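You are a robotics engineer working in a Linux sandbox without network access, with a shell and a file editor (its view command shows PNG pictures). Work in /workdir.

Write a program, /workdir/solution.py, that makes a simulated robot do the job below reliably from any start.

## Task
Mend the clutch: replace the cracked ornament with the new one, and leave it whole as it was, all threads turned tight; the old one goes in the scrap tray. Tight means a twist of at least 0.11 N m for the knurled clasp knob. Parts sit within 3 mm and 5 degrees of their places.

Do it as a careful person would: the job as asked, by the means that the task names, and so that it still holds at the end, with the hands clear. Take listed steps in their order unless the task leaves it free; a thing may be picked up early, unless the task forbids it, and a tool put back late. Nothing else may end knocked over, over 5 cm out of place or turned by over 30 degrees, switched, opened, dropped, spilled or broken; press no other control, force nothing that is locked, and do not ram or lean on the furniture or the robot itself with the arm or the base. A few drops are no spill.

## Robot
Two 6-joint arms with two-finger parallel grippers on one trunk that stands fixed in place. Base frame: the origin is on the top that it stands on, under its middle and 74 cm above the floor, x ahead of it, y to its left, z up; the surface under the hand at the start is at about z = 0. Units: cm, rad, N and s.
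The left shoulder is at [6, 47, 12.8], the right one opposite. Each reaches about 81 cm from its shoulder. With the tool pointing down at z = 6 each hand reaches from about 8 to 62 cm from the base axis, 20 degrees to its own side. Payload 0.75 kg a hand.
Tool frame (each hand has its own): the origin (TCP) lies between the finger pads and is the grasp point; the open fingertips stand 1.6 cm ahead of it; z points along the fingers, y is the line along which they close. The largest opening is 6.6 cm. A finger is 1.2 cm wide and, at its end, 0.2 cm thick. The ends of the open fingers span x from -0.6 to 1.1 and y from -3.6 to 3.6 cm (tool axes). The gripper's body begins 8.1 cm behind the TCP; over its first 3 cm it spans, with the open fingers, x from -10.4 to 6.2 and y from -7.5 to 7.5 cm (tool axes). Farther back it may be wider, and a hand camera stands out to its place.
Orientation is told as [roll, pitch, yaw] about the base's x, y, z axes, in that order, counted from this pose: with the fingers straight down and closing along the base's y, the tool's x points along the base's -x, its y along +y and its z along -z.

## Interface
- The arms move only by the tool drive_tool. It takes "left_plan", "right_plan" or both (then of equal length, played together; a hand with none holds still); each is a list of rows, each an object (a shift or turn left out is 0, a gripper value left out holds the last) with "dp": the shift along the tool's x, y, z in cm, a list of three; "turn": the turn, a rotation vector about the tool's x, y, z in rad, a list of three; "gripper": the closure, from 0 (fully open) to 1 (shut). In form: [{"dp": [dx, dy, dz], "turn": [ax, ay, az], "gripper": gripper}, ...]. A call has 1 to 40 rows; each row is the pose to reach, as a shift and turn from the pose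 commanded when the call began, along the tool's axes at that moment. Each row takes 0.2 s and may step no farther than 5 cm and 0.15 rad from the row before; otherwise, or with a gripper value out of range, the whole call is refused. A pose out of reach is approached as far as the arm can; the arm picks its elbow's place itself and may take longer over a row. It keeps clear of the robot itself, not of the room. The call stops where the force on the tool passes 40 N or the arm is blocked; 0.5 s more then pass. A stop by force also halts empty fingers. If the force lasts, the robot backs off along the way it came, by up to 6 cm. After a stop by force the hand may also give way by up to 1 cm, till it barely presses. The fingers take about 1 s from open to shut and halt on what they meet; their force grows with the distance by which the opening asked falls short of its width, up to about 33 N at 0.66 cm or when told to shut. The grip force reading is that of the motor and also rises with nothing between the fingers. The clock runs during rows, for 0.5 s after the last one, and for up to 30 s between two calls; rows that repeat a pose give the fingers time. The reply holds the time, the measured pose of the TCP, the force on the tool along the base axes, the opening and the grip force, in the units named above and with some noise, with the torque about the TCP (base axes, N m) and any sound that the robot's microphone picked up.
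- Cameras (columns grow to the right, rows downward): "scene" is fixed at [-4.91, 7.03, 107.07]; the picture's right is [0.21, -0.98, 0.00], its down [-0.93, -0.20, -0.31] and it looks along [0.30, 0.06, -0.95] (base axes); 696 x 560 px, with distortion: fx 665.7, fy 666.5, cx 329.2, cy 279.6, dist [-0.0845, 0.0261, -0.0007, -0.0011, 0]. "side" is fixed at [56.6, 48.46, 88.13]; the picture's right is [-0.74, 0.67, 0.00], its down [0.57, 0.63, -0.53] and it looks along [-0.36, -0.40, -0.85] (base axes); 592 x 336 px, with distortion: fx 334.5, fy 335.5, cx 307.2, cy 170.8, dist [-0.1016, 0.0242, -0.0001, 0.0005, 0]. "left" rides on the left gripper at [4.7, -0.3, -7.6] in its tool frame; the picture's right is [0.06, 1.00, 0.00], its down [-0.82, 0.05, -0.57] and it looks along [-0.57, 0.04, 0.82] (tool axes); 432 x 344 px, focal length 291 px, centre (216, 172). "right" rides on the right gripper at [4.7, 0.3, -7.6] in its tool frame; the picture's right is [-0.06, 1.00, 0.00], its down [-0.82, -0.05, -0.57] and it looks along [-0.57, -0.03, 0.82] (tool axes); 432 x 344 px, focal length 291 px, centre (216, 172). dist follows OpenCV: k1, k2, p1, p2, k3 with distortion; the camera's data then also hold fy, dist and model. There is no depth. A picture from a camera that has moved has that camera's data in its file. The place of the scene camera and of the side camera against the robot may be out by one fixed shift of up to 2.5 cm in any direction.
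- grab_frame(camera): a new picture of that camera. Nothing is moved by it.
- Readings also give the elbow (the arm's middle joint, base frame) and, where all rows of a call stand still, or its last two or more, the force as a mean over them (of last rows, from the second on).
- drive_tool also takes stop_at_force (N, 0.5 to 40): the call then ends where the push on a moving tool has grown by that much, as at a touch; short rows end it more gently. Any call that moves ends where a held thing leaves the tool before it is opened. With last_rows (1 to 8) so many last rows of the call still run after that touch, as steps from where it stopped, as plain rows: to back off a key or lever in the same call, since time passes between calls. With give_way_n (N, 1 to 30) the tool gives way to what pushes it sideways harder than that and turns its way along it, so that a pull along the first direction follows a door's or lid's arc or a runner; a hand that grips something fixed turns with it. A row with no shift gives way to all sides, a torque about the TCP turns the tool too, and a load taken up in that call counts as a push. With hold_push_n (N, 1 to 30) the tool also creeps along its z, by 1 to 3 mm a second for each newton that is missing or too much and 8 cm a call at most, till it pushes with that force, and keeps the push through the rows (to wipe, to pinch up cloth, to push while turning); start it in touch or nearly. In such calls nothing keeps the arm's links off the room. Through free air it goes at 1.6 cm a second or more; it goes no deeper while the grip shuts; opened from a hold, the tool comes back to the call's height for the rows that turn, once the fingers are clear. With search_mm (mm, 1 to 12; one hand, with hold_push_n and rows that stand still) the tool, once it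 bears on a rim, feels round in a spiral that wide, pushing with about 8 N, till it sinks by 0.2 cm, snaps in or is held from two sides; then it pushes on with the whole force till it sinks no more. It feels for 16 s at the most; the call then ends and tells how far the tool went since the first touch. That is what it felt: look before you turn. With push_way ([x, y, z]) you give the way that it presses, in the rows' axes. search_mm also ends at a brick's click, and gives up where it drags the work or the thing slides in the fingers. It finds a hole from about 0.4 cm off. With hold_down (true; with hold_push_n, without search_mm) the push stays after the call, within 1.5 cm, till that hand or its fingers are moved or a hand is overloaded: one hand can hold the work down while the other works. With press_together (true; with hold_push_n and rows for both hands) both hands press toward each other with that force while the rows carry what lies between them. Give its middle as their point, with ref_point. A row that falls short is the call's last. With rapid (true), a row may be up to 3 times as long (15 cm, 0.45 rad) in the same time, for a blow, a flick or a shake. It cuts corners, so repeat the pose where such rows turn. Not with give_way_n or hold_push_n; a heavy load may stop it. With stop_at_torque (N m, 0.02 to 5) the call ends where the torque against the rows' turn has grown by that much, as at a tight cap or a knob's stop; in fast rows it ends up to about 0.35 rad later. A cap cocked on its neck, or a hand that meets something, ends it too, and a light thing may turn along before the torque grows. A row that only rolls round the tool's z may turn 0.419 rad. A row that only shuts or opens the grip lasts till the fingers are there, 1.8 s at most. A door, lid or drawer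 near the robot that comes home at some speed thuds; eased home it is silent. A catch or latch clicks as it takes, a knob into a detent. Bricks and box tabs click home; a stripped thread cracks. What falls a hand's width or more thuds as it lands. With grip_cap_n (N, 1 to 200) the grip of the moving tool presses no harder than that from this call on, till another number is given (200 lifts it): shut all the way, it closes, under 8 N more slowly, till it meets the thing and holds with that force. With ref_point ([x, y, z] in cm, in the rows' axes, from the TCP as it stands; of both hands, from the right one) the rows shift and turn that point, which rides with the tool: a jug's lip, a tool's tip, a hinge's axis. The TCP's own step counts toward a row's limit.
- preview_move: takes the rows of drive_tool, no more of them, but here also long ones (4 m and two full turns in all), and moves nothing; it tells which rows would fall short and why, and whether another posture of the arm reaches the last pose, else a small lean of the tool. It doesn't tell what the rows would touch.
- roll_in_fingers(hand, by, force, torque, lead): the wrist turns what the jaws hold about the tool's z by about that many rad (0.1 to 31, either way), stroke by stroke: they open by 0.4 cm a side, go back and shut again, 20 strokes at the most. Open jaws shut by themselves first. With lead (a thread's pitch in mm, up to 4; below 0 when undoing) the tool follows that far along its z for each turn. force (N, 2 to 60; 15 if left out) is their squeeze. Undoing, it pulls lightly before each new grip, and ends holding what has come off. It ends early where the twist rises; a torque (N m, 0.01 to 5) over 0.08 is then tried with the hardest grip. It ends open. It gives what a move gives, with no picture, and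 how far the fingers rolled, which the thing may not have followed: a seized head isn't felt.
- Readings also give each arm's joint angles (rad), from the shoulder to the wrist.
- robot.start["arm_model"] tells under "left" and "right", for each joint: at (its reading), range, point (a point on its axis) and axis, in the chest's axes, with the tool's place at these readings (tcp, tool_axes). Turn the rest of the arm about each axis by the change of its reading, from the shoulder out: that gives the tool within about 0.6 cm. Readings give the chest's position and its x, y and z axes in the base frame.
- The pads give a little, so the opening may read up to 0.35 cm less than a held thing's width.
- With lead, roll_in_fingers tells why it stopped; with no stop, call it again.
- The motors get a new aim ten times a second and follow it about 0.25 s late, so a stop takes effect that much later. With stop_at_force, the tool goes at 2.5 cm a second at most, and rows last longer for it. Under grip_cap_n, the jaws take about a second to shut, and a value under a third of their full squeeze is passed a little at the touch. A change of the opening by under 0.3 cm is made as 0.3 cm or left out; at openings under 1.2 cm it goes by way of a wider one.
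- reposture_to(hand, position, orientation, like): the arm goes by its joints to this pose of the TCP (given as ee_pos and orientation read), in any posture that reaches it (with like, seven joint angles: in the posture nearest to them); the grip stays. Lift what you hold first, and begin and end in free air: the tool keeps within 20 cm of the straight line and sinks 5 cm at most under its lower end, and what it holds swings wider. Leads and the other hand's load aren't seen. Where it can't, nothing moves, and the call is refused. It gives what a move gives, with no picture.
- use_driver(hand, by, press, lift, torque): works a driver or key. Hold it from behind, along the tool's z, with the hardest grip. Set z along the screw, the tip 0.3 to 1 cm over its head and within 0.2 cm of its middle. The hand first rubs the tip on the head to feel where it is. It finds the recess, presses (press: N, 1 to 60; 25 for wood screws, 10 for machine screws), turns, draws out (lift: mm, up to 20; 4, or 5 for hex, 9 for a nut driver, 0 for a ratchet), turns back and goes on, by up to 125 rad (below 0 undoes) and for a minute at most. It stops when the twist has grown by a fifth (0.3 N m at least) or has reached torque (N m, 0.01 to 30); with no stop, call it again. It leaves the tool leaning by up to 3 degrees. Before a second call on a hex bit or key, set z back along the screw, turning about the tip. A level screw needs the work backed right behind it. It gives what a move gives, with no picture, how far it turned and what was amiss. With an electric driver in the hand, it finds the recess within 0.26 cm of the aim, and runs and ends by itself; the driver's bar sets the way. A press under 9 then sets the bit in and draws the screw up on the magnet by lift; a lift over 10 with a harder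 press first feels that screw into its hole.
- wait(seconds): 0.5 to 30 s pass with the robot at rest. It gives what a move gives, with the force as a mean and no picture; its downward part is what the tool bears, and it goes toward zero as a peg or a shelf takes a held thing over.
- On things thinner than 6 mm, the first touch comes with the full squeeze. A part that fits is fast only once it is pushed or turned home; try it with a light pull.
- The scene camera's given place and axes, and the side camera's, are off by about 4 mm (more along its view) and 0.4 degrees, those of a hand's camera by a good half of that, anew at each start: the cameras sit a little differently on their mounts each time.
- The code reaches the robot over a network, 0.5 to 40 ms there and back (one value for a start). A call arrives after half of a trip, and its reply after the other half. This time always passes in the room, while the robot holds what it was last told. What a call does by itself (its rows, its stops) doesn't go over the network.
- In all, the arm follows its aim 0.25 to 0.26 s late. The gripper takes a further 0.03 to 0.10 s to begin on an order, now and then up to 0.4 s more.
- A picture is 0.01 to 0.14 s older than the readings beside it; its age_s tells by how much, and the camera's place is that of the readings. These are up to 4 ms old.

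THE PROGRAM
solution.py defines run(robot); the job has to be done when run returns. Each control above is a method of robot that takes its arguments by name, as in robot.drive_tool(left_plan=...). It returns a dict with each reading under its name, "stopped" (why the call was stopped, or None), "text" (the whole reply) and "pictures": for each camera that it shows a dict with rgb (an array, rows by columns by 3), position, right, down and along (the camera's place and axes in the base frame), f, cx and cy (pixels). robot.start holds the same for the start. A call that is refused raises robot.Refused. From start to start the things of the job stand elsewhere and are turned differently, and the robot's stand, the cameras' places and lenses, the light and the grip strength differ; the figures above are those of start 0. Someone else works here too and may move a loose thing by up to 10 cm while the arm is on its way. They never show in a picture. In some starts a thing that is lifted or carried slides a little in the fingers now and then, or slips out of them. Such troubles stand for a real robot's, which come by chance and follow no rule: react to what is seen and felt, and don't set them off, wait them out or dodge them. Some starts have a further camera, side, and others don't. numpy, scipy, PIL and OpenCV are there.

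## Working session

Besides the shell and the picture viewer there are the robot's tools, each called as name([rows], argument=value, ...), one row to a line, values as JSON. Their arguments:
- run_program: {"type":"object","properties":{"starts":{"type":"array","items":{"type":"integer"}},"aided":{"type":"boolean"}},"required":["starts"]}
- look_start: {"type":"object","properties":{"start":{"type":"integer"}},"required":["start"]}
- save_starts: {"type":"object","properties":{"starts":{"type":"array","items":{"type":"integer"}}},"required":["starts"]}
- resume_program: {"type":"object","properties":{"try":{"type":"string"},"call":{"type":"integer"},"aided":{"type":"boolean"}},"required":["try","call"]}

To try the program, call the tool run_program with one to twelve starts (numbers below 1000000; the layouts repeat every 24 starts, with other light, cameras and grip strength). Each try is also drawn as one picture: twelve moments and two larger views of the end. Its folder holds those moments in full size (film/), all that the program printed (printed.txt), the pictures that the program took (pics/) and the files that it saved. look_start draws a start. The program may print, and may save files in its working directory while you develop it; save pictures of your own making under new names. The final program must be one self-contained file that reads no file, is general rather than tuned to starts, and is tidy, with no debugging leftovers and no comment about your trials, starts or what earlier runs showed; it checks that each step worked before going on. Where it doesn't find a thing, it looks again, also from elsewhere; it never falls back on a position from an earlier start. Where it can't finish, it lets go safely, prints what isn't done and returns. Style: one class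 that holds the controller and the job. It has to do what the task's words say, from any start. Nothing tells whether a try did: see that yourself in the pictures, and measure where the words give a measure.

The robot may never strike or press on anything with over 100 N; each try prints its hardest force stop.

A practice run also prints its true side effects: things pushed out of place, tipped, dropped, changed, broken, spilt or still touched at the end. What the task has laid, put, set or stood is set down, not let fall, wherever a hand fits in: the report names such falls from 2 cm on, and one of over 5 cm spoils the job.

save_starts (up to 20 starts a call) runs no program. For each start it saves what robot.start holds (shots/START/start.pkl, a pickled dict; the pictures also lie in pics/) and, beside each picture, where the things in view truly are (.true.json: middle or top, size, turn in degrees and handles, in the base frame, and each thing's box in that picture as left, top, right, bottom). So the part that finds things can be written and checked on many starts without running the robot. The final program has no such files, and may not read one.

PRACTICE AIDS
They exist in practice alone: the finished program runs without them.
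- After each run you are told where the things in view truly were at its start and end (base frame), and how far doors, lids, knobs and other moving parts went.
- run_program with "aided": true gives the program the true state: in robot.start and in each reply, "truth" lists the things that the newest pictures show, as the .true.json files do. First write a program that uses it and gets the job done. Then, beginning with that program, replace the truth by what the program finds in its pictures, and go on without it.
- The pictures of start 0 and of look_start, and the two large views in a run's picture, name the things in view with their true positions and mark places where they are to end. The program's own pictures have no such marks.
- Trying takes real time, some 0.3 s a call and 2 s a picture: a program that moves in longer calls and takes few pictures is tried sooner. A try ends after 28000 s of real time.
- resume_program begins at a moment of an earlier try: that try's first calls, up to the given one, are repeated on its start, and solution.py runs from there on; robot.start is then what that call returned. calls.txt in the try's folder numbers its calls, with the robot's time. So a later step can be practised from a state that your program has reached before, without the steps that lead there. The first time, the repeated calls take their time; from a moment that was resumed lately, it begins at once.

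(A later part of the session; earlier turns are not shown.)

```bash
cd /workdir; sed -n 420,820p src/main.py
```

```text
    fit.share = fit.hits / max(seen.sum(), 1)
    return fit


def stones(eye):
    """The middles of those stones of an ornament that face `eye`."""
    radius, height = np.repeat(STONE_RINGS, 12, axis=0).T
    angle = np.arange(len(radius)) * STONE_STEP
    points = np.column_stack([radius * np.cos(angle), radius * np.sin(angle), height])
    normals = points * (1, 1, 2.4) + (0, 0, 0.5)
    return points[((eye - points) * normals).sum(1) > 0.3 * norm(eye - points, axis=1) * norm(normals, axis=1)]


def specks(image, radius):
    """The pixels, to a fraction, at which the image has a dark speck of about this radius."""
    response = cv2.GaussianBlur(image, (0, 0), 1.8 * radius) - cv2.GaussianBlur(image, (0, 0), 0.6 * radius)
    peaks = (response == maximum_filter(response, 5)) & (response > 0.5)
    pixels = np.argwhere(peaks[1:-1, 1:-1])[:, ::-1] + 1.0
    before, peak, after = (sample(response, pixels[:, None] + step * np.eye(2)) for step in (-1, 0, 1))
    return pixels + 0.5 * (before - after) / np.minimum(before + after - 2 * peak, -1e-9)


def fit_stones(picture, image, place, prior, starts):
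    """Like fit_edges, for the stones of an ornament, from the most promising of several starts."""
    found = KDTree(specks(image, max(0.075 * picture['f'] / norm(place(starts[0])[:3, 3]), 0.8)))

    def pair(x):
        frame = place(x)
        points = stones(inv(frame)[:3, 3])
        return points, *found.query(project(picture, apply(frame, points)))

    fits = []
    for start in sorted(starts, key=lambda x: np.minimum(pair(x)[1], 6).mean())[:12]:
        fit = SimpleNamespace(x=start)
        for width in (6, 4, 2.5, 1.5, 1.5):
            points, gaps, nearest = pair(fit.x)
            points, pixels = points[gaps < width], found.data[nearest[gaps < width]]
            fit = refine(lambda x: (project(picture, apply(place(x), points)) - pixels).ravel(), fit.x, prior, width)
        gaps = pair(fit.x)[1]
        fit.hits, fit.share = np.exp(-0.5 * gaps ** 2 / 0.6 ** 2).sum(), (gaps < 0.8).mean()
        fits.append(fit)
    return max(fits, key=lambda fit: fit.hits)


# ------------------------------------------------------------------------------------- robot

class ClutchMender:
    """The controller of both arms, and the job. A step that fails raises RuntimeError."""

    def __init__(self, robot):
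        self.robot = robot
        self.reading = robot.start
        self.arms = [self.make_arm(name) for name in ('left', 'right')]
        self.cameras = [name for name in ('scene', 'side') if name in robot.start['pictures']]
        self.skew = np.zeros(3)
        self.clutch = self.tray = self.table = None
        ends = [pose((0, 0, HALF_HEIGHT)), pose((0, 0, 0.9), (np.pi, 0, 0))]
        sides = [pose((0, 0, 1.25), (0, 0, turn * np.pi / 4)) @ pose(turn=(0, 1.48, 0)) for turn in range(8)]
        ornament = dict(profile=ORNAMENT_PROFILE, width=3.6, bore=0.33, grip=(0.2, 0, 0.95), seat=1.0, rests=ends)
        self.old = SimpleNamespace(name='cracked ornament', colour='teal', place=None, **ornament)
        self.new = SimpleNamespace(name='new ornament', colour='turquoise', place=None, **ornament)
        self.knob = SimpleNamespace(name='knob', colour='gold', place=None, profile=KNOB_PROFILE, width=2.45,
                                    bore=0, grip=(0.1, 0, 0.85), seat=3.0, rests=ends + sides)
        self.undone = 0.0
        self.hand_points = np.concatenate([
            list(product(*(np.linspace(a, b, int((b - a) / 2) + 2) for a, b in zip(low, high))))
            for low, high in HAND_BOXES])

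    def make_arm(self, name):
        start = self.robot.start
        model = start['arm_model'][name]
        joints = [index for index, axis in enumerate(model['axis']) if any(axis)]
        axes, points, zero = (np.array(model[key], float)[joints] for key in ('axis', 'point', 'at'))
        signs = np.where((1, 0, 0, 1, 0, 1), -np.sign(axes[0, 2]), 1)  # the arms are mirror images
        arm = SimpleNamespace(
            name=name, joints=joints, signs=signs, axes=axes * (signs / norm(axes, axis=1))[:, None],
            points=points, zero=zero * signs, chest=pose(start['chest position']),
            tool=pose(model['tcp'], turn_of(np.transpose(model['tool_axes']))),
            offsets=np.zeros(6), lag=np.zeros(6), stuck=np.zeros(2), clutch=None, doubt=None, floor=0.0,
            part=None, held=None, gripped=None)
        arm.command = self.angles(arm)
        arm.mount = inv(arm.chest @ arm.tool) @ camera_pose(start['pictures'][name])
        arm.home = posture(arm, hand_pose((28, 0.96 * points[0][1], 28), 0, 0))
        return arm

    # Readings

    def angles(self, arm):
        return np.array(self.reading[arm.name + '_joint angles'])[arm.joints] * arm.signs

    def tool(self, arm):
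        """Where the tool truly is, as far as the calibration tells."""
        return forward(arm, self.angles(arm) + arm.offsets)

    def opening(self, arm):
        return self.reading[arm.name + '_opening']

    def load(self, arm):
        """The upward push on the tool, the arm's own friction included."""
        return self.reading[arm.name + '_contact_force'][2]

    def twist(self, arm):
        """The torque against tightening, the wrist's own friction included."""
        return -self.tool(arm)[:3, 2] @ self.reading[arm.name + '_moment']

    def grab(self, camera):
        return self.robot.grab_frame(camera=camera)['pictures'][camera]

    def holds(self, arm, part):
        return -1.1 < self.opening(arm) - part.width < 0.5 and self.reading[arm.name + '_grasp_force'] > 3

    def foot(self, arm):
        """The middle of the held part's underside, in the clutch's frame."""
        return apply(inv(arm.clutch) @ self.tool(arm) @ arm.held, (0, 0, -HALF_HEIGHT))

    # Moving

    def drive(self, arm, rows, **options):
        """Play rows; tells whether they ran to their end."""
        try:
            self.reading = self.robot.drive_tool(**{arm.name + '_plan': rows}, **options)
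        except self.robot.Refused as refusal:
            raise RuntimeError(f'a move was refused: {refusal}') from refusal
        if self.reading['stopped']:
            arm.command = self.angles(arm)
        elif any('out of reach' in key for key in self.reading):
            arm.command = self.angles(arm)
            raise RuntimeError(f'the {arm.name} arm fell short')
        if arm.part and not self.holds(arm, arm.part):
            part, arm.part = arm.part, None
            part.place = (self.tool(arm) @ arm.held)[:3, 3] * (1, 1, 0)
            raise RuntimeError(f'the {part.name} slipped out of the fingers')
        return not self.reading['stopped']

    def follow(self, arm, command, step=3.0):
        """Take the commanded pose in a straight line to that of these joint angles."""
        path = line(arm, arm.command, command, step)
        for first in range(0, len(path), 20):
            origin = inv(forward(arm, arm.command))
            frames = [origin @ forward(arm, angles) for angles in path[first:first + 20]]
            arm.command = path[first:first + 20][-1]
            rows = [{'dp': frame[:3, 3].tolist(), 'turn': turn_of(frame).tolist()} for frame in frames]
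            if not self.drive(arm, rows + rows[-1:] * (len(rows) > 2)):
                raise RuntimeError(f'the {arm.name} arm was stopped: {self.reading["stopped"]}')

    def move(self, arm, goal, step=3.0):
        """Go to true joint angles, allowing for the sag that was last met."""
        self.follow(arm, goal - arm.offsets + arm.lag, step)

    def shift(self, arm, rise, aside=(0, 0)):
        """Move the commanded pose truly up or down, and sideways."""
        angles = self.angles(arm) + arm.offsets
        self.follow(arm, arm.command + inverse(arm, pose((*aside, rise)) @ self.tool(arm), angles) - angles, 1.0)

    def settle(self, arm, target, tolerance=0.18):
        """Go to a nearby pose, and work off what sag and friction leave of the way."""
        goal = inverse(arm, target, self.angles(arm) + arm.offsets)
        self.move(arm, goal, 1.5)
        stuck = np.zeros(6, bool)
        for _ in range(8):
            miss = inv(target) @ self.tool(arm)
            if norm(miss[:3, 3]) < tolerance and norm(turn_of(miss)[:2]) < tolerance / 15:
                return
            before = self.angles(arm)
            error = goal - arm.offsets - before
            arm.lag = np.clip(arm.lag + error + stuck * np.clip(error, -0.003, 0.003), -0.08, 0.08)
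            self.move(arm, goal)
            stuck = abs(self.angles(arm) - before) < 0.001
        if norm((self.tool(arm) - target)[:3, 3]) > 1:
            raise RuntimeError(f'the {arm.name} arm does not get to its place')

    def steer(self, arm, point, target, rise=0.0):
        """Move up or down a little, and a point of the tool toward the z axis of `target`.

        Only the waist and the wrist steer: they have the least friction, and the other joints
        stay ready to go on as they came.
        """
        fine, before = [0, 4], self.angles(arm)
        frame, axes, points = chain(arm, before + arm.offsets)
        slope = np.cross(axes[fine], apply(frame, point) - points[fine]) @ target[:3, :2]
        error = -solve(slope.T, apply(inv(target) @ frame, point)[:2])
        change = inverse(arm, raised(frame, rise), before + arm.offsets) - before - arm.offsets
        change[fine] += 0.8 * error + arm.stuck * np.clip(error / 2, -0.002, 0.002)
        self.follow(arm, arm.command + change)
        arm.stuck = abs(self.angles(arm) - before)[fine] < 0.001

    def centre(self, arm, point, target, tolerance):
        """Bring a point of the tool onto the z axis of `target`."""
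        for count in range(12):
            if norm(apply(inv(target) @ self.tool(arm), point)[:2]) < tolerance * (1 + count / 10):
                break
            self.steer(arm, point, target)

    def slide(self, arm, point, target, height, tolerance=0.12, step=0.3):
        """Run a point of the tool along the z axis of `target` up or down to a height above it.

        Ends early, pressing lightly, where it meets something; tells whether it got to the height.
        """
        def level():
            return apply(inv(target) @ self.tool(arm), point)[2]

        way = np.sign(height - level())
        pressed, firm = 0.0, 11.0
        while way * (height - level()) > 0.06:
            before = level()
            stride = min(step, max(way * (height - before), 0.12))
            if way < 0 and self.load(arm) > firm - 3:
                self.shift(arm, -stride)
            else:
                self.steer(arm, point, target, way * stride)
            gone = way * (level() - before)
            pressed += stride - gone
            if pressed > 1.6 or way < 0 and self.load(arm) > firm:
                self.shift(arm, -way * min(pressed, 2 * step) / 2)
                return False
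            if gone > 0.5 * stride:
                pressed, firm = 0.0, np.clip(self.load(arm) + 5, 7.5, firm)
                self.centre(arm, point, target, tolerance)
        return True

    def roll(self, arm, angle, step=0.4, **options):
        """Roll the last joint to an angle, a lower one to tighten. Tells whether it got there."""
        turn = arm.command[5] - angle
        count = int(abs(turn) / step) + 1
        arm.command = np.r_[arm.command[:5], angle]
        return self.drive(arm, [{'turn': [0, 0, turn * row / count]} for row in range(1, count + 1)], **options)

    def open_to(self, arm, width):
        arm.part = None
        self.drive(arm, [{'gripper': max(0.0, 1 - width / FULL_OPENING)}])

    def grasp(self, arm, part, frame):
        """Shut the fingers on a part that has this pose."""
        arm.held = arm.gripped = inv(self.tool(arm)) @ frame
        self.drive(arm, [{'gripper': 1.0}])
        if not self.holds(arm, part):
            raise RuntimeError(f'the fingers did not get hold of the {part.name}')
        arm.part = part

    # Planning

    def clearance(self, arm, angles):
        """The least distance of the hand and the forearm from what stands on the table."""
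        frame, _, joints = chain(arm, angles)
        hand = apply(frame, self.hand_points)
        points = np.vstack([hand, np.linspace(joints[2], joints[4], 12)])
        gaps = [norm(points[:, :2], axis=1) - np.where(points[:, 2] < 9, 5.5, 2.5)]
        if self.table:
            gaps.append(np.maximum(self.look_up(self.table.from_paper, points), points[:, 2] - 27))
        if self.clutch is not None:
            gaps += [box_distance(points, raised(self.clutch, -6), (8.5, 2.4, 5.5)) + 0.5,
                     box_distance(points, raised(self.clutch, -10), (10.5, 4.5, 2)),
                     box_distance(points, raised(self.clutch, 1), (1, 1, 2)) + 1.5]
        if self.tray is not None:
            walls = abs(box_distance(points, self.tray, (*TRAY_HALF, 50)))
            gaps.append(np.maximum(walls, points[:, 2] - arm.floor - TRAY_RIM + 0.5))
        for part in (self.knob, self.old, self.new):
            if part.place is not None and part is not arm.part and norm(apply(inv(frame), part.place)[:2]) > 2.2:
                gaps.append(norm(points - part.place, axis=1) - part.width / 2 + 0.6)
        return (np.min(gaps, axis=0) - np.where(np.arange(len(points)) < len(hand), 0, 3.5)).min()

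    def look_up(self, layer, points):
        return sample(layer, (points[:, :2] - self.table.points[0, 0, :2]) / self.table.cell)

    def ease(self, arm, frame, rise):
        """How roomy and easy a tool pose is, and the way down to it from `rise` above."""
        high = posture(arm, raised(frame, rise))
        low = posture(arm, frame) if rise and high is not None else high
        gap = -np.inf if low is None else self.clearance(arm, low)
        return min(gap, 2.0) + 2 * min(high[2] - 0.75, 0) if gap > 0.2 else -np.inf

    def choose_yaw(self, arm, point, lean, held, rise=0.0, wish=lambda yaw: 0):
        """The merit and yaw of the best way to have `held` at `point` and `rise` above it."""
        ahead = bearing(arm, point)
        return max((self.ease(arm, hand_pose(point, yaw, lean, held), rise) - 0.15 * abs(yaw - ahead)
                    - abs(lean) + wish(yaw), yaw) for yaw in ahead + np.arange(-2.4, 2.5, 0.3))

    def broadside(self, yaw):
        """A wish for the camera to face the clutch's long side, where it sees the most."""
        return -abs(self.clutch[:2, 0] @ (np.cos(yaw), np.sin(yaw)))

    def plan(self, part, places, arms, leans=LEANS):
        """The arm, the lean of its tool and a yaw for each place that suit the part best, or None."""
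        best, highest = None, -np.inf
        for arm, lean in product(arms, leans):
            merits, yaws = zip(*(self.choose_yaw(arm, place, lean, part.grip, 4.5,
                                                 lambda yaw: self.broadside(yaw) * (place[2] > PLATE_HEIGHT))
                                 for place in places))
            merit = min(merits) + 0.1 * sum(merits)
            if merit > highest:
                best, highest = SimpleNamespace(arm=arm, lean=lean, yaws=yaws), merit
        return best

    def grip_pose(self, arm, part, point, lean, held=None):
        """A good tool pose for having a part at a point."""
        plan = self.plan(part, [point], [arm], [lean])
        if not plan:
            raise RuntimeError(f'the {arm.name} hand has no room for the {part.name} there')
        return hand_pose(point, plan.yaws[0], lean, part.grip if held is None else held)

    def righting_grip(self, arm, part):
        """A tool pose for taking an overturned part, and the lean that then brings it nearest to standing."""
        heading, tilt = np.arctan2(part.rest[1, 2], part.rest[0, 2]), np.arccos(part.rest[2, 2])
        ways = [(heading, tilt), (heading + np.pi, -tilt), (heading + np.pi / 2, 0), (heading - np.pi / 2, 0)]
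        if tilt > 2.3:
            ways = [(yaw, np.pi) for yaw in np.arange(0, 2 * np.pi, np.pi / 8)]
        choices = []
        for (yaw, turn), lean in product(ways, np.linspace(LOWEST_LEANS[0], 0.55, 8)):
            frame = hand_pose(apply(part.rest, WAIST), yaw, lean, (0.35, 0, 1.0))
            release = np.clip(lean + turn, *LOWEST_LEANS)
            merit = self.ease(arm, frame, 4.5) + 4 * min(abs(release - lean), abs(turn) - 0.2) - 0.5 * abs(lean)
            choices.append((merit, frame, release))
        merit, frame, release = max(choices, key=lambda choice: choice[0])
        if merit == -np.inf:
            raise RuntimeError(f'the {arm.name} hand has no room to set the {part.name} upright')
        return frame, release

    def nearest(self, point):
        return min(self.arms, key=lambda arm: norm((point - arm.points[0])[:2]))

    def aloft(self, arm, angles):
        """The posture above this one from which the hand passes over everything."""
        frame = forward(arm, angles)
        frame = raised(frame, max(arm.floor + TRAVEL_HEIGHT - frame[2, 3], 0))
        heading = bearing(arm, frame[:3, 3])
        outward = Rotation.align_vectors([(np.cos(heading), np.sin(heading), -1)], [frame[:3, 2]])[0].as_rotvec()
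        for share in np.linspace(0, 1, 9):
            target = nudged(frame, np.r_[0, 0, 0, share * outward @ frame[:3, :3]])
            high = inverse(arm, target, angles)
            if slack(arm, np.r_[high[:5], 0]) > 0.12 and abs(forward(arm, high) - target).max() < 0.01:
                return np.r_[high[:5], np.clip(high[5], -2.9, 2.9)]
        raise RuntimeError(f'the {arm.name} arm cannot rise here')

    def travel(self, arm, target):
        """Go up, over and down to a pose, by way of open ground where the straight line is tight."""
        goal, here = posture(arm, target), self.angles(arm) + arm.offsets
        if goal is None:
            raise RuntimeError(f'the {arm.name} arm does not reach that far')
        up, over = self.aloft(arm, here), self.aloft(arm, goal)
        routes = [[goal]] * bool(norm((target - self.tool(arm))[:2, 3]) < 4) + [[up, over, goal]]
        for share in (0.5, 0.8):
            point = (forward(arm, up) * (1 - share) + forward(arm, over) * share)[:3, 3]
            between = posture(arm, hand_pose((22, *point[1:]), bearing(arm, point), 0.3))
            routes += [[up, between, over, goal]] if between is not None else []

        def room(route):
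            path = [angles for leg in zip([here] + route, route) for angles in line(arm, *leg, 2)]
            return round(min(min(1.5, self.clearance(arm, angles), 20 * slack(arm, angles)) for angles in path), 1)

        for angles in max(routes, key=room):
            if abs(angles - here).max() > 0.01:
                self.move(arm, angles)
                here = angles

    def park(self, *arms):
        for arm in arms:
            if abs(self.angles(arm) + arm.offsets - arm.home).max() > 0.15:
                self.travel(arm, forward(arm, arm.home))

    def use(self, arm):
        """Clear the way for an arm, and calibrate it when it is first needed."""
        self.park(*(other for other in self.arms if other is not arm))
        if arm.clutch is None and self.clutch is not None:
            self.calibrate(arm)

    def face(self, arm, point, distance, turn=0.0):
        """Point the hand's camera at a point, from about `turn` off the arm's own direction."""
        held, heading = apply(arm.mount, (0, -0.08 * distance, distance)), bearing(arm, point) + turn
        choices = [(*self.choose_yaw(arm, point, lean, held, wish=lambda yaw: -0.6 * abs(yaw - heading)), lean)
                   for lean in (0, 0.2, 0.4)]
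        merit, yaw, lean = max(choices)
        if merit == -np.inf:
            raise RuntimeError(f'the {arm.name} hand cannot look there')
        self.travel(arm, hand_pose(point, yaw, lean, held))

    # Seeing from afar

    def fixed_view(self, camera, height):
        """A fresh map of the work area at a height, from a fixed camera."""
        picture = self.grab(camera)
        return overhead(picture, pose(self.skew) @ camera_pose(picture), (25, 0, height), 48, 0.15)

    def hand_view(self, arm, point, height):
        """A fresh map round a point at a height, from a hand's camera."""
        return overhead(self.grab(arm.name), self.tool(arm) @ arm.mount, (*point[:2], arm.floor + height), 26, 0.15)

    def views(self, height, near):
        """One map after another: from the fixed cameras, then from the hands, near a point first."""
        self.park(*self.arms)
        for camera in self.cameras:
            yield self.fixed_view(camera, height)
        lookouts = np.array(list(product((8, 22, 38), (-27, -9, 9, 27), [height])))
        for point in sorted(lookouts, key=lambda point: norm((point - near)[:2])):
            arm = next((arm for arm in self.arms if arm.part), self.nearest(point))
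            self.use(arm)
            try:
                self.face(arm, point, 30)
            except RuntimeError:
                continue
            yield self.hand_view(arm, point, height)
```

```bash
cd /workdir; sed -n 820,1130p src/main.py
```

```text
    def search(self, name, height, near, detect):
        """What `detect` first makes out on one map after another."""
        for view in self.views(height, (20, 0, 0) if near is None else near):
            found = detect(view)
            if found is not None:
                return found
        raise RuntimeError(f'the {name} is not to be seen')

    def find(self, part):
        """Look for a part on the table, and note its place."""
        def detect(view):
            points = patches(view, part)
            on_clutch = hidden(points, view.eye, raised(self.clutch, -1)[:3, 3], (4, 4, 6))
            points = points[~on_clutch & (norm(points, axis=1) < 65)]
            return min(points, key=lambda point: 0 if part.place is None else norm(point - part.place), default=None)

        part.place = self.search(part.name, HALF_HEIGHT, part.place, detect)

    def find_tray(self):
        self.tray = self.search('tray', TRAY_RIM, None if self.tray is None else self.tray[:3, 3], tray_on)

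    def map_table(self):
        """Map the bare table and the things of paper that stand on it."""
        self.park(*self.arms)
        table = self.fixed_view('scene', 0)
        paper = cv2.morphologyEx(coloured(table, 'paper'), cv2.MORPH_OPEN, disc(table, 1.0))
        bare = cv2.morphologyEx(coloured(table, 'wood'), cv2.MORPH_CLOSE, disc(table, 0.3))
        table.from_paper = cv2.distanceTransform(1 - paper, cv2.DIST_L2, 3) * table.cell
        table.room = cv2.distanceTransform(bare, cv2.DIST_L2, 3) * table.cell
        self.table = table

    def free_spot(self, arm, part, lean):
        """A roomy place on the bare table, near the clutch, for a part to wait."""
        points = self.table.points[::14, ::14].reshape(-1, 3) + (0, 0, arm.floor + HALF_HEIGHT)
        room = self.look_up(self.table.room, points)
        for other in (self.knob, self.old, self.new):
            if other is not part and other.place is not None:
                room = np.minimum(room, norm((points - other.place)[:, :2], axis=1) - 2)
        room = np.minimum(room, box_distance(points, self.tray, (*TRAY_HALF, 50)))
        reach = norm((points - self.nearest(self.clutch[:3, 3]).points[0])[:, :2], axis=1)
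        merits = (np.minimum(room, 7) - 0.15 * norm((points - self.clutch[:3, 3])[:, :2], axis=1)
                  - 0.3 * np.maximum(abs(reach - 36) - 10, 0))
        for point in points[np.argsort(-merits)[:200]]:
            if self.choose_yaw(arm, point, lean, part.grip, 4.5)[0] > 1.4 - abs(lean):
                return point
        raise RuntimeError('there is no free place on the table')

    # Seeing from close by

    def calibrate(self, arm):
        """Find the camera's place on the hand, the joints' offsets and the clutch's place."""
        self.open_to(arm, FULL_OPENING)
        picture = self.grab(arm.name)
        fingers = fit_edges(picture, -channels(picture).max(0) / 8, finger_edges,
                            lambda x: inv(nudged(arm.mount, x)), spread((0.15, 0.15, 0.3), 0.004), (16, 8, 4, 2, 2))
        mount_doubt = spread((0.15, 0.15, 0.3), 0.004)
        if fingers.share > 0.6:
            arm.mount, mount_doubt = nudged(arm.mount, fingers.x), fingers.covariance + spread(0.03, 0.001)
        prior = block_diag(spread(0.012, 0.05), mount_doubt, spread((3, 3, 0.5), (0.003, 0.003, 0.2)))
        good = 0
        for turn, distance in ((0, 24), (1.0, 19), (-1.0, 19), (0.5, 27), (-0.5, 22), (1.5, 22)):
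            self.face(arm, self.clutch[:3, 3], distance, turn)
            good += self.watch_clutch(arm) if good else self.first_sight(arm, prior)
            if good == 3:
                arm.floor = arm.clutch[2, 3] - PLATE_HEIGHT
                return
        arm.clutch = None
        raise RuntimeError(f'the {arm.name} camera does not make out the clutch')

    def fit_clutch(self, arm, picture, clutch, prior, widths, start=None):
        """Fit changes of the joint offsets, the camera's place and the clutch's pose to a picture."""
        red, green, blue = channels(picture)
        dark = cv2.dilate((np.max([red, green, blue], axis=0) < 70).astype(np.uint8), np.ones((7, 7)))
        angles = self.angles(arm) + arm.offsets

        def usable(points, pixels):
            clear = sample(dark, pixels) == 0
            if arm.part:
                middle = apply(inv(arm.mount), arm.held[:3, 3])
                clear &= ~hidden(points, np.zeros(3), middle, arm.part.width / 2 + 0.3)
            return clear

        def place(x):
            return inv(forward(arm, angles + x[:6]) @ nudged(arm.mount, x[6:12])) @ nudged(clutch, x[12:])

        return fit_edges(picture, (blue - green) / 8, clutch_edges, place, prior, widths, start, usable)

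    def adopt(self, arm, clutch, fit):
        """Take over a fit of the clutch if it is a good one, and tell whether it was."""
        if fit.share < 0.6 or fit.hits < 35:
            return False
        arm.offsets = arm.offsets + fit.x[:6]
        arm.mount = nudged(arm.mount, fit.x[6:12])
        arm.clutch = self.clutch = nudged(clutch, fit.x[12:])
        arm.doubt = fit.covariance
        return True

    def first_sight(self, arm, prior):
        """Make out the clutch with an arm whose wrist may still be off by several degrees."""
        picture, tries = self.grab(arm.name), []
        for roll, pitch, flip in product((0, -0.06, 0.06), (0, -0.06, 0.06), (0, np.pi)):
            offsets, clutch = np.array([0, 0, 0, roll, pitch, 0]), self.clutch @ pose(turn=(0, 0, flip))
            camera = forward(arm, self.angles(arm) + arm.offsets + offsets) @ arm.mount
            view = overhead(picture, camera, apply(clutch, (0, 0, TOP)), 18, 0.15)
            yaws = np.arctan2(clutch[1, 0], clutch[0, 0]) + np.linspace(-0.2, 0.2, 11)
            change = inv(clutch) @ clutch_on(view, yaws, -np.inf)
            start = np.r_[offsets, np.zeros(6), change[:3, 3], turn_of(change)]
            tries.append((clutch, self.fit_clutch(arm, picture, clutch, prior, (8, 5, 3, 2, 2), start)))
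        return self.adopt(arm, *max(tries, key=lambda entry: entry[1].hits * entry[1].share))

    def watch_clutch(self, arm, picture=None, touched=False):
        """Bring the clutch's pose up to date; it has some play in its holder."""
        picture = picture or self.grab(arm.name)
        play = spread(0.25, 0.015) if touched else spread(0.04, 0.002)
        prior = arm.doubt + block_diag(np.zeros((12, 12)), play)
        fits = [self.fit_clutch(arm, picture, arm.clutch, prior, widths)
                for widths in ((4, 3, 2, 2), (12, 8, 5, 3, 2, 2), (24, 16, 8, 5, 3, 2, 2))]
        return self.adopt(arm, arm.clutch, max(fits, key=lambda fit: fit.hits))

    def fit_part(self, arm, picture, part, guess, prior):
        """Fit a part's pose in the tool frame, from a guess at it; gives its frame, a score and if it is good."""
        red, green, blue = channels(picture)
        image = 40 * (red - blue) / (red + blue + 30) if part is self.knob else ((green + blue) / 2 - red) / 6

        def usable(points, _pixels):
            return abs(apply(arm.mount, points)[:, 1]) < (self.opening(arm) / 2 - 0.05 if arm.part else np.inf)

        def place(x):
            return inv(arm.mount) @ nudged(guess, x)

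        fits = [fit_edges(picture, image, lambda eye: part_edges(part, eye), place, prior, widths, usable=usable)
                for widths in ((5, 3, 2, 2), (16, 10, 6, 4, 2, 2), (30, 20, 10, 6, 4, 2, 2))]
        fit = max(fits, key=lambda fit: fit.hits)
        found = SimpleNamespace(frame=nudged(guess, fit.x), score=fit.hits, share=fit.share,
                                good=fit.share > 0.45 and fit.hits > 25)
        eye = inv(place(fit.x))[:3, 3]
        if part is self.knob and eye[2] < -0.5 * norm(eye):
            found.score += 30 if hole_contrast(picture, place(fit.x)) > 1.5 else -30
        if part is self.new:
            starts = [np.r_[fit.x[:3] + depth * eye / 10,
                            turn_of(pose(turn=tilt * guess[1, :3]) @ pose(turn=(0, 0, spin * STONE_STEP)))]
                      for depth in (-0.3, 0, 0.3) for spin in np.arange(-0.5, 0.5, 1 / 16)
                      for tilt in (np.arange(-0.6, 0.65, 0.1) if arm.part else [0])]
            fit = fit_stones(picture, image, place, prior + spread(0, (0, 0, 1)), starts)
            found.score += 2 * fit.hits
            if fit.share > 0.55 and fit.hits > 10:
                found.frame, found.good = nudged(guess, fit.x), True
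            elif arm.part:
                found.good = False
        return found

    def watch_held(self, arm, picture):
        """Measure anew how the part sits in the fingers; the ornaments swivel between them."""
        if arm.part is self.new:
            found = self.fit_part(arm, picture, arm.part, arm.held, spread(0.3, 0.2))
        else:
            found = self.fit_part(arm, picture, arm.part, arm.gripped, spread(0.2, 0.01))
        if found.good:
            arm.held = found.frame
        return found.good

    def watch_both(self, arm, touched=False):
        """Measure the held part and the clutch in one picture; tells whether both were made out."""
        picture = self.grab(arm.name)
        return self.watch_held(arm, picture) & self.watch_clutch(arm, picture, touched)

    def fit_resting(self, arm, picture, part, guess):
        """Fit the pose of a part that lies on the table; if it stands, it stands straight."""
        rock = 0.002 if guess[2, 2] > 0.9 else 0.06
        axes = np.kron(np.eye(2), guess[:3, :3])
        prior = axes.T @ spread((0.4, 0.4, 0.25), (rock, rock, 0.3)) @ axes
        found = self.fit_part(arm, picture, part, inv(self.tool(arm)) @ guess, prior)
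        found.frame = self.tool(arm) @ found.frame
        return found

    def spot(self, arm, part):
        """Note where and which way up a part lies, from straight above; tells whether it was seen."""
        picture, level = self.grab(arm.name), arm.floor + HALF_HEIGHT
        view = overhead(picture, self.tool(arm) @ arm.mount, (*part.place[:2], level), 14, 0.08)
        for point in sorted(patches(view, part), key=lambda point: norm(point - part.place)):
            fits = [self.fit_resting(arm, picture, part, pose((*point[:2], arm.floor)) @ rest) for rest in part.rests]
            fits[0].score += 5
            found = max(fits, key=lambda fit: fit.score)
            if found.good:
                part.rest, part.place = found.frame, found.frame[:3, 3]
                return True
        return False

    def stays(self, arm, part):
        """Measure a spotted part's place anew; tells whether it still lies there."""
        found = self.fit_resting(arm, self.grab(arm.name), part, part.rest)
        if found.share < 0.25 or norm((found.frame - part.rest)[:2, 3]) > 0.8:
            return False
        part.rest, part.place = found.frame, found.frame[:3, 3]
        return True

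    def height_on_stud(self, arm, part):
        """How high above its seat a part sits on the stud, or None if it is not seen there."""
        for turn in (0, 0.8):
            self.face(arm, self.seat(arm, part)[:3, 3], 15, turn)
            picture = self.grab(arm.name)
            if self.watch_clutch(arm, picture, True):
                guess = inv(self.tool(arm)) @ self.seat(arm, part, 0.2)
                found = self.fit_part(arm, picture, part, guess, spread((0.05, 0.05, 0.3), 0.01))
                miss = (inv(guess) @ found.frame)[:3, 3]
                if found.good and norm(miss[:2]) < 0.5:
                    return miss[2] + 0.2
        return None

    # Handling

    def seat(self, arm, part, height=0.0):
        """The pose of a part on the stud, `height` above its seat."""
        return arm.clutch @ pose((0, 0, part.seat + height))

    def reach_table(self, arm, part, target):
        """Put the open fingers round a spotted part; tells whether it is still there."""
        expected = part.place
        self.travel(arm, raised(target, 3))
        self.settle(arm, raised(target, 3), 0.3)
        if not self.stays(arm, part):
            return False
        self.settle(arm, pose(part.place - expected) @ raised(target, 1))
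        self.slide(arm, apply(inv(target), expected), pose(part.place), 0, 0.12, 0.4)
        return self.stays(arm, part)

    def pick_up(self, arm, part, lean):
        """Take a part off the table and lift it a little; tells whether the hand now has it.

        A part that has moved is only looked up, and an overturned one only turned toward standing.
        """
        self.use(arm)
        self.open_to(arm, FULL_OPENING)
        expected = np.r_[part.place[:2], arm.floor + HALF_HEIGHT]
        self.face(arm, expected, 20)
        if not self.spot(arm, part):
            raise RuntimeError(f'the {part.name} is not where it was')
        if norm(part.place - expected) > 3 or not self.plan(part, [part.place], [arm], [lean]):
            return False
        standing = part is self.old or part.rest[2, 2] > 0.9
        if standing:
            target = self.grip_pose(arm, part, part.place, lean)
        else:
            target, release = self.righting_grip(arm, part)
        if not self.reach_table(arm, part, target):
            self.shift(arm, 3)
            return False
        self.grasp(arm, part, pose(part.place) if standing else part.rest)
        self.shift(arm, 3)
        if not standing:
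            self.set_aside(arm, release)
        elif part is not self.old and not self.watch_held(arm, self.grab(arm.name)):
            raise RuntimeError(f'the {part.name} does not sit well in the fingers')
        return standing

    def hover(self, arm, point, lean):
        """Bring the held part to just above a point."""
        target = raised(self.grip_pose(arm, arm.part, point, lean, arm.held[:3, 3]), 3.5)
        self.travel(arm, target)
        self.settle(arm, target, 0.4)

    def put_down(self, arm, point):
        """Lower the held part till it rests at the point below it, let go and rise."""
        part = arm.part
        self.slide(arm, arm.held[:3, 3], pose(point), -1.5, 0.4, 0.4)
        frame = self.tool(arm) @ arm.held
        if frame[2, 2] < 0.5:
            self.shift(arm, 0, -1.5 * frame[:2, 2])  # on its rim: roll it on toward its foot
        part.place = frame[:3, 3]
        self.open_to(arm, part.width + 1.6)
        self.shift(arm, 5)

    def set_aside(self, arm, lean=None):
        """Put the held part on a free place of the table, standing unless another lean is asked for."""
        if lean is None:
            lean = np.clip(np.arctan2(-arm.gripped[0, 2], -arm.gripped[2, 2]), *LOWEST_LEANS)
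        point = self.free_spot(arm, arm.part, lean)
        self.hover(arm, point, lean)
        self.put_down(arm, point)

    def fetch(self, part, goal, arms, leans=LEANS):
        """Pick a part off the table in a way that suits a goal, if need be by way of a free place."""
        for _ in range(12):
            plan = self.plan(part, [part.place, goal], arms, leans)
            first = plan or self.plan(part, [part.place], self.arms)
            if not first:
                break
            if self.pick_up(first.arm, part, first.lean):
                if plan:
                    return plan
                self.set_aside(first.arm)
        raise RuntimeError(f'no arm can take the {part.name} there')

    def reach_stud(self, arm, part, lean, height=0.0):
        """Put the open fingers round a part that sits on the stud."""
        self.open_to(arm, FULL_OPENING)
        origin = self.seat(arm, part, height)
        target = self.grip_pose(arm, part, origin[:3, 3], lean)
        self.travel(arm, raised(target, 3))
        if not self.watch_clutch(arm, touched=True):
            raise RuntimeError('the clutch is not made out from close by')
        self.settle(arm, pose((self.seat(arm, part, height) - origin)[:3, 3]) @ raised(target, 1.2))
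        self.watch_clutch(arm)
        if not self.slide(arm, part.grip, self.seat(arm, part, height), 0):
            raise RuntimeError(f'the fingers do not get round the {part.name}')

    def lift_off(self, arm):
        """Draw the held part off the stud; tells whether it came, without the clutch."""
        middle, resting = arm.held[:3, 3], arm.clutch
        start = self.foot(arm)[2] + HALF_HEIGHT
```

```bash
cd /workdir; sed -n 1130,1412p src/main.py; cat src/debug.py; cat src/mk.sh
```

```text
        start = self.foot(arm)[2] + HALF_HEIGHT
        for rise in (0.6, STUD_LENGTH + HALF_HEIGHT + 0.9 - start):
            risen = self.slide(arm, middle, resting, start + rise, 0.15)
            self.watch_both(arm, True)
            if not risen or (arm.clutch - resting)[2, 3] > 0.5 * rise:
                self.slide(arm, middle, resting, start - 0.1, 0.2)
                self.watch_clutch(arm, touched=True)
                return False
        return True

    def offer(self, arm, yaw, lean):
        """Lower the held part onto the stud till it rests there."""
        part = arm.part

        def target(rise):
            middle = self.seat(arm, part, STUD_LENGTH + HALF_HEIGHT - part.seat + rise)[:3, 3]
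            frame = hand_pose(middle, yaw, lean, arm.held[:3, 3])
            held = inv(arm.clutch) @ frame @ arm.held
            askew = np.cross(held[:3, 2], (0, 0, 1))
            if part is self.new:
                askew[2] = -np.angle(complex(*held[:2, 0]) ** 12) / 12
            return pose(middle, arm.clutch[:3, :3] @ askew) @ pose(-middle) @ frame

        def look(touched=False):
            if not self.watch_both(arm, touched):
                raise RuntimeError(f'the {part.name} and the stud are not made out')
            if (inv(arm.gripped) @ arm.held)[2, 2] < np.cos(0.3):
                raise RuntimeError(f'the {part.name} has swivelled in the fingers')
            return apply(arm.held, (0, 0, -HALF_HEIGHT))

        self.travel(arm, target(2))
        for _ in range(4):
            look(True)
            self.settle(arm, target(1.5))
            self.slide(arm, look(), arm.clutch, STUD_LENGTH + 0.35)
            foot = look()
            self.centre(arm, foot, arm.clutch, 0.06)
            self.slide(arm, foot, arm.clutch, STUD_LENGTH - 0.5, 0.1, 0.18)
            foot = look(True)
            if self.caught(arm):
                return
            self.slide(arm, foot, arm.clutch, STUD_LENGTH + 1, 1.0, 0.4)
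        raise RuntimeError(f'the {part.name} does not go onto the stud')

    def caught(self, arm):
        """Whether the stud has entered the part that was lowered onto it.

        The knob's distance from the camera is uncertain, but the height at which it rests is not.
        """
        foot = self.foot(arm)
        if arm.part is self.new:
            return foot[2] < STUD_LENGTH - 0.25 and norm(foot[:2]) < 0.3
        ray = (inv(arm.clutch) @ self.tool(arm) @ (arm.held - arm.mount))[:3, 3]
        astray = norm((foot + ray * (self.knob.seat + THREAD_LENGTH - HALF_HEIGHT - foot[2]) / ray[2])[:2])
        if 0.18 < astray < 0.4:
            arm.gripped = pose((arm.held - arm.mount)[:3, 3] * (STUD_LENGTH - foot[2]) / ray[2]) @ arm.held
        return astray <= 0.18

    # Turning the knob

    def regrip(self, arm, angle, offset=0.1):
        """Open, roll the wrist to an angle and grip the knob again, `offset` off the tool's axis."""
        grip = (offset, 0, self.knob.grip[2])
        seat = self.seat(arm, self.knob, np.clip(self.undone / THREAD_ANGLE, 0, 1) * THREAD_LENGTH)
        self.open_to(arm, self.knob.width + 1.6)
        self.roll(arm, angle)
        if abs(apply(inv(seat) @ self.tool(arm), grip)[2]) > 0.25:
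            self.slide(arm, grip, seat, 0, 0.2)
        self.centre(arm, grip, seat, 0.11)
        self.grasp(arm, self.knob, seat)

    def stroke(self, arm, angle, step=0.4, **options):
        """Turn the gripped knob by rolling the wrist to an angle; tells whether it got there."""
        before = self.angles(arm)[5]
        free = self.roll(arm, angle, step, **options)
        self.undone += self.angles(arm)[5] - before
        return free

    def start_thread(self, arm, yaw):
        """Set the held knob on the stud and turn it in, till a light pull shows that it has taken."""
        for _ in range(3):
            self.offer(arm, yaw, 0)
            self.undone = THREAD_ANGLE
            self.shift(arm, -0.15)
            self.stroke(arm, max(arm.command[5] - np.pi, -WRIST_ROLL), 0.15, stop_at_torque=0.1)
            if not self.lift_off(arm):
                return
        raise RuntimeError('the thread does not take the knob')

    def tighten(self, arm):
        """Turn the knob on by small steps; returns the twist that it took, less the wrist's own."""
        self.open_to(arm, self.knob.width + 1.6)
        self.roll(arm, 1.0)
        drag = np.mean([self.roll(arm, 0.95 - 0.05 * count) * self.twist(arm) for count in range(6)])
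        self.regrip(arm, arm.command[5], 0.3)
        twists = [0.0]
        for _ in range(16):
            self.stroke(arm, arm.command[5] - 0.05)
            twists.append(self.twist(arm) - drag)
            borne = np.convolve(twists, (0.5, 0.5)).max()
            if borne > AMPLY_TIGHT or twists[-1] < borne - 0.1:
                break
        return borne

    def screw_home(self, arm):
        """Turn the knob in till it bears well over the twist that counts as tight."""
        wanted = AMPLY_TIGHT
        while self.undone > -0.4 * THREAD_ANGLE:
            self.regrip(arm, WRIST_ROLL)
            step = 0.4 if self.undone > 2 * WRIST_ROLL + 3 else 0.14
            if not self.stroke(arm, -WRIST_ROLL, step, stop_at_torque=0.1):
                wanted = max(wanted - 0.03, TIGHT)
                if self.tighten(arm) > wanted:
                    return
        self.undone = THREAD_ANGLE
        raise RuntimeError('the knob does not turn tight')

    # The job

    def survey(self, again):
        if again:
            self.cameras.reverse()
        self.map_table()
        seen = self.clutch = self.search('clutch', PLATE_HEIGHT + TOP, None, clutch_on)
        arm = self.nearest(self.clutch[:3, 3])
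        self.find_tray()
        self.use(arm)
        self.skew = np.clip((arm.clutch - seen)[:3, 3] * (1, 1, 0), -3, 3)
        self.tray = pose(self.skew) @ self.tray
        self.table.points += self.skew

    def take_knob_off(self, again):
        knob, arm = self.knob, self.nearest(self.clutch[:3, 3])
        self.use(arm)
        if again and self.undone > THREAD_ANGLE and self.height_on_stud(arm, knob) is None:
            self.find(knob)
            return
        self.reach_stud(arm, knob, 0, min(self.undone / THREAD_ANGLE, 1) * THREAD_LENGTH)
        if self.undone < 0.5:
            self.regrip(arm, arm.command[5] - 0.3, 0.3)
            self.stroke(arm, arm.command[5] + 0.6, 0.1)
        else:
            self.regrip(arm, arm.command[5])
        while self.undone < THREAD_ANGLE + 1.5 or not self.lift_off(arm):
            if self.undone > 2 * THREAD_ANGLE:
                self.undone = THREAD_ANGLE
                raise RuntimeError('the knob does not come off')
            self.regrip(arm, -WRIST_ROLL)
            self.stroke(arm, WRIST_ROLL)
        self.set_aside(arm)

    def scrap_old_ornament(self, again):
        old, arm = self.old, self.nearest(self.clutch[:3, 3])
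        self.use(arm)
        if again and old.place is not None and self.height_on_stud(arm, old) is None:
            self.find_tray()
            self.find(old)
            if self.in_tray(old.place):
                return
            plan = self.fetch(old, self.tray[:3, 3] + (0, 0, HALF_HEIGHT), self.arms)
        else:
            plan = self.take_old_ornament_off()
        arm = plan.arm
        for margin in (1.2, 1.6, 2.0, 2.4):
            point = np.r_[self.tray[:2, 3], arm.floor + TRAY_FLOOR + HALF_HEIGHT]
            self.hover(arm, point, plan.lean)
            if self.over_tray(arm, margin):
                break
            self.find_tray()
        else:
            raise RuntimeError('the tray does not keep still')
        self.put_down(arm, point)
        self.face(arm, point, 22)
        if not any(self.in_tray(point) for point in patches(self.hand_view(arm, point, TRAY_FLOOR + HALF_HEIGHT), old)):
            raise RuntimeError('the cracked ornament is not seen in the tray')

    def in_tray(self, points, margin=0.5):
        return box_distance(points, self.tray, (*TRAY_HALF, 50)) < -margin

    def over_tray(self, arm, margin):
        """Whether the hand's camera sees the tray within a margin of where it should be."""
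        view = self.hand_view(arm, self.tray[:3, 3], TRAY_RIM)
        inside = self.in_tray(view.points, margin)
        outside = self.in_tray(view.points, -margin - 2) & ~self.in_tray(view.points, -margin)
        red, wood = coloured(view, 'red'), coloured(view, 'wood')
        amiss = (wood & inside | red & outside) & (view.tints[..., 2] > -0.7)
        return red[inside].mean() > 0.1 and not cv2.erode(amiss, disc(view, 0.3)).any()

    def take_old_ornament_off(self):
        """Get the cracked ornament into a hand that can take it to the tray; returns the plan."""
        old = self.old
        start, goal = apply(self.clutch, (0, 0, old.seat)), self.tray[:3, 3] + (0, 0, HALF_HEIGHT)
        plan = self.plan(old, [start, goal], self.arms)
        first = plan or self.plan(old, [start], self.arms)
        if not first:
            raise RuntimeError('no arm can take the cracked ornament')
        self.use(first.arm)
        self.reach_stud(first.arm, old, first.lean)
        self.grasp(first.arm, old, self.seat(first.arm, old))
        if not self.lift_off(first.arm):
            raise RuntimeError('the cracked ornament sticks on the stud')
        if plan:
            return plan
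        self.set_aside(first.arm)
        return self.fetch(old, goal, self.arms)

    def fit_new_ornament(self, again):
        new, arm = self.new, self.nearest(self.clutch[:3, 3])
        if again and new.place is not None:
            self.use(arm)
            if self.height_on_stud(arm, new) is not None:
                return
        self.find(new)
        plan = self.fetch(new, apply(self.clutch, (0, 0, new.seat)), self.arms)
        arm = plan.arm
        self.offer(arm, plan.yaws[1], plan.lean)
        self.slide(arm, apply(arm.held, (0, 0, -HALF_HEIGHT)), arm.clutch, -0.5, 0.15)
        self.open_to(arm, new.width + 1.6)
        self.shift(arm, 4)
        height = self.height_on_stud(arm, new)
        if height is None or height > 0.4:
            raise RuntimeError('the new ornament is not seen on its seat')

    def put_knob_on(self, again):
        knob, arm = self.knob, self.nearest(self.clutch[:3, 3])
        self.use(arm)
        height = self.height_on_stud(arm, knob) if again else None
        if height is None:
            if again or knob.place is None:
                self.find(knob)
            plan = self.fetch(knob, apply(self.clutch, (0, 0, knob.seat)), [arm], [0])
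            self.start_thread(arm, plan.yaws[1])
        else:
            self.undone = np.clip(self.undone, 0, THREAD_ANGLE)
            self.reach_stud(arm, knob, 0, height)
        self.screw_home(arm)
        self.open_to(arm, FULL_OPENING)
        self.shift(arm, 4)
        height = self.height_on_stud(arm, knob)
        if self.undone > 2 * np.pi and (height is None or height > 0.25):
            self.take_knob_off(False)
            raise RuntimeError('the knob jammed on its thread')

    def let_go(self):
        """Get both hands empty and clear of the work without dropping anything."""
        for arm in self.arms:
            try:
                if arm.part:
                    foot = self.foot(arm)
                    if norm(foot[:2]) > 0.4 or foot[2] > STUD_LENGTH - 0.05:
                        self.set_aside(arm)
            except RuntimeError as trouble:
                print(f'{trouble}.')
            try:
                if arm.part:
                    self.put_down(arm, (self.tool(arm) @ arm.held)[:3, 3] * (1, 1, 0))
                self.open_to(arm, FULL_OPENING)
                self.park(arm)
            except RuntimeError as trouble:
                print(f'{trouble}.')

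    def mend(self):
        steps = [('find the clutch and the tray', self.survey),
                 ('take the knob off', self.take_knob_off),
                 ('put the cracked ornament in the tray', self.scrap_old_ornament),
                 ('fit the new ornament', self.fit_new_ornament),
                 ('screw the knob on tight', self.put_knob_on)]
        failures = 0
        while steps and failures < 6:
            try:
                steps[0][1](failures > 0)
                steps, failures = steps[1:], 0
            except RuntimeError as trouble:
                print(f'Could not {steps[0][0]}: {trouble}.')
                failures += 1
                self.let_go()
        self.let_go()
        print('Not done: ' + '; '.join(name for name, _ in steps) + '.' if steps else 'The clutch is mended.')


def run(robot):
    ClutchMender(robot).mend()


# ================================================================ development wrapper
import pickle, sys, time, traceback
import builtins
TRACE = open('trace.txt', 'w')
def tr(*a): builtins.print(*a, file=TRACE, flush=True)
def print(*a): builtins.print(*a); tr(*a)
np.set_printoptions(precision=2, suppress=True, linewidth=200)
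class Spy:
    def __init__(s, robot): s.r = robot; s.start = robot.start; s.Refused = robot.Refused; s.log = [('start', {}, robot.start)]; s.truth = {}; s.note(robot.start); s.t = 0
    def note(s, rep):
        for t in rep.get('truth', []):
            if 'centre' in t: s.truth[t['name']] = t
        s.t = rep.get('time', getattr(s, 't', 0))
    def __getattr__(s, name):
        def call(**k):
            rep = getattr(s.r, name)(**k); s.log.append((name, k, rep)); s.note(rep)
            if rep.get('stopped') or any('reach' in key or 'sound' in key or 'hear' in key for key in rep): (tr if 'torque grew' in str(rep.get('stopped')) else print)('      !!', len(s.log) - 1 - s.__dict__.get('extra', 0), name, rep.get('stopped'), [(key[:60], rep[key]) for key in rep if 'reach' in key or 'sound' in key or 'hear' in key])
            return rep
        return call
def brief(v):
    if isinstance(v, SimpleNamespace):
        if hasattr(v, 'name'): return v.name
        return '{' + ' '.join(f'{k}={brief(x)}' for k, x in vars(v).items() if k not in ('covariance', 'tints', 'points', 'x')) + '}'
    if isinstance(v, np.ndarray): return f'T{v[:3, 3]}z{np.degrees(v[:2, 2]).round(1)}' if v.shape == (4, 4) else str(v) if v.size < 8 else '..'
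    if isinstance(v, dict): return '..'
    if isinstance(v, (list, tuple)): return '[' + ','.join(brief(x) for x in v) + ']'
    if isinstance(v, (float, np.floating)): return f'{v:.2f}'
    return '..' if callable(v) else str(v)
FITS = []
_fit = fit_edges; _fs = fit_stones
def fit_edges(*a, **k):
    f = _fit(*a, **k); FITS.append(f); return f
def fit_stones(*a, **k):
    f = _fs(*a, **k); FITS[:] = [f]; return f
QUIET = set('fit_resting angles tool opening grab holds drive follow move shift clearance look_up choose_yaw broadside aloft seat make_arm fit_clutch adopt fit_part views steer open_to twist load ease foot nearest in_tray roll fixed_view hand_view'.split())
depth = [0]; SNAPS = {}
def trace(name, fn):
    def w(self, *a, **k):
        n = len(self.robot.log); depth[0] += 1; del FITS[:]; out = 'RAISED'
        arm = a[0] if a and hasattr(a[0], 'mount') else None
        if name.startswith(('watch', 'spot', 'stays', 'first')) and arm is not None: self.robot.log.append(('state', {'name': name}, {'state': pickle.dumps(arm), 'args': brief(a[1:])})); self.robot.extra = getattr(self.robot, '__dict__').get('extra', 0) + 1
        n -= self.robot.__dict__.get('extra', 0) - (1 if name.startswith(('watch', 'spot', 'stays', 'first')) and arm is not None else 0)
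        if depth[0] <= 4 and n - 1 not in SNAPS: SNAPS[n - 1] = pickle.dumps({k: v for k, v in vars(self).items() if k not in ('robot', 'table')} | {'reading': {k: v for k, v in self.reading.items() if k != 'pictures'}})
        try:
            out = fn(self, *a, **k); return out
        finally:
            depth[0] -= 1; s = ''; r = self.reading; T = self.robot.truth
            if name.startswith(('watch', 'spot', 'stays', 'first', 'height')) and FITS:
                f = max(FITS, key=lambda f: f.hits); s += f' hits {f.hits:.0f} share {f.share:.2f}'
            if name in ('watch_clutch', 'first_sight') and arm.clutch is not None: s += f' clutch {brief(arm.clutch)} sd {np.sqrt(np.diag(arm.doubt))[12:15]}'
            if name in ('spot', 'stays') and out is True:
                tn = {'knob': 'knurled clasp knob', 'new ornament': 'ornament'}.get(a[1].name, a[1].name); s += f' rest {a[1].place} axis {a[1].rest[:3, 2]}' + (f' TRUE {T[tn]["centre"]} tilt {T[tn]["tilt"]}' if tn in T else '')
            if name == 'calibrate': s += f' dq {np.degrees(arm.offsets)} floor {arm.floor:.2f}'
            if name in ('watch_held', 'watch_clutch', 'slide', 'stroke', 'grasp', 'centre') and arm.part and arm.clutch is not None:
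                rel = inv(arm.clutch) @ self.tool(arm) @ arm.held
                if name == 'watch_held': s += f' held {brief(arm.held)}'
                tn = {'knob': 'knurled clasp knob', 'new ornament': 'ornament'}.get(arm.part.name, arm.part.name)
                if norm(rel[:2, 3]) < 3:
                    s += f' rel {(self.tool(arm) @ arm.held - arm.clutch)[:3, 3]} tilt {np.degrees(np.arccos(min(rel[2, 2], 1))):.1f}'
                    if tn in T and 'box clutch' in T and 'truth' in r: s += f' TRUE {np.array(T[tn]["centre"]) - T["box clutch"]["centre"] - (0, 0, 4.1)} tilt {T[tn]["tilt"]} yaw {T[tn]["yaw"]} cl {T["box clutch"]["centre"]} {T["box clutch"]["tilt"]}'
                elif tn in T and 'truth' in r: s += f' TRUE {T[tn]["centre"]} tilt {T[tn]["tilt"]}'
            if name in ('stroke', 'grasp'): s += f' undone {self.undone:.1f} tw {self.twist(arm):.2f} open {self.opening(arm)} F {r[arm.name + "_contact_force"]} M {r[arm.name + "_moment"]}'
            if name == 'settle': s += f' miss {(self.tool(arm) - a[1])[:3, 3]} {np.degrees(turn_of(inv(a[1]) @ self.tool(arm)))}'
            m = len(self.robot.log) - self.robot.__dict__.get('extra', 0)
            if out == 'RAISED' if isinstance(out, str) else name != 'centre' or sys._getframe(1).f_code.co_name != 'slide': (print if name == 'tighten' else tr)(f'{"  " * depth[0]}[{n}-{m - 1} t{self.robot.t:.0f}] {name}({",".join(brief(x) for x in a)}) -> {brief(out)}{s}')
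    return w
for _n, _f in list(vars(ClutchMender).items()):
    if callable(_f) and not _n.startswith('_') and _n not in QUIET: setattr(ClutchMender, _n, trace(_n, _f))
def run(robot):
    spy = Spy(robot); t = time.time(); job = None
    try:
        if 'RESUME' in globals():
            job = ClutchMender.__new__(ClutchMender); job.robot = spy; vars(job).update(pickle.load(open(f'/workdir/runs/{RESUME[0]}/job.pkl', 'rb')))
            if len(RESUME) > 1: vars(job).update(pickle.loads(pickle.load(open(f'/workdir/runs/{RESUME[0]}/snaps.pkl', 'rb'))[RESUME[1]]))
            fresh = ClutchMender(SimpleNamespace(start=pickle.load(open(f'/workdir/runs/{RESUME[0]}/log.pkl', 'rb'))[0][2])); spy.log[0] = ('start', {}, fresh.reading)
            for key in ('old', 'new', 'knob'): vars(getattr(job, key)).update({k: v for k, v in vars(getattr(fresh, key)).items() if k != 'place'})
        else: job = ClutchMender(spy)
        (experiment if 'experiment' in globals() else ClutchMender.mend)(job)
    except Exception: traceback.print_exc(); print(traceback.format_exc())
    print('real', round(time.time() - t), 'cpu', round(time.process_time()), 'sim', spy.t)
    pickle.dump(SNAPS, open('snaps.pkl', 'wb')); pickle.dump(spy.log, open('log.pkl', 'wb'))
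    if job: pickle.dump({k: v for k, v in vars(job).items() if k != 'robot'}, open('job.pkl', 'wb'))
#!/bin/bash
# usage: mk.sh [experiment file]
cd /workdir/src; cat main.py debug.py $1 > ../solution.py; python3 -m py_compile ../solution.py && echo built
```

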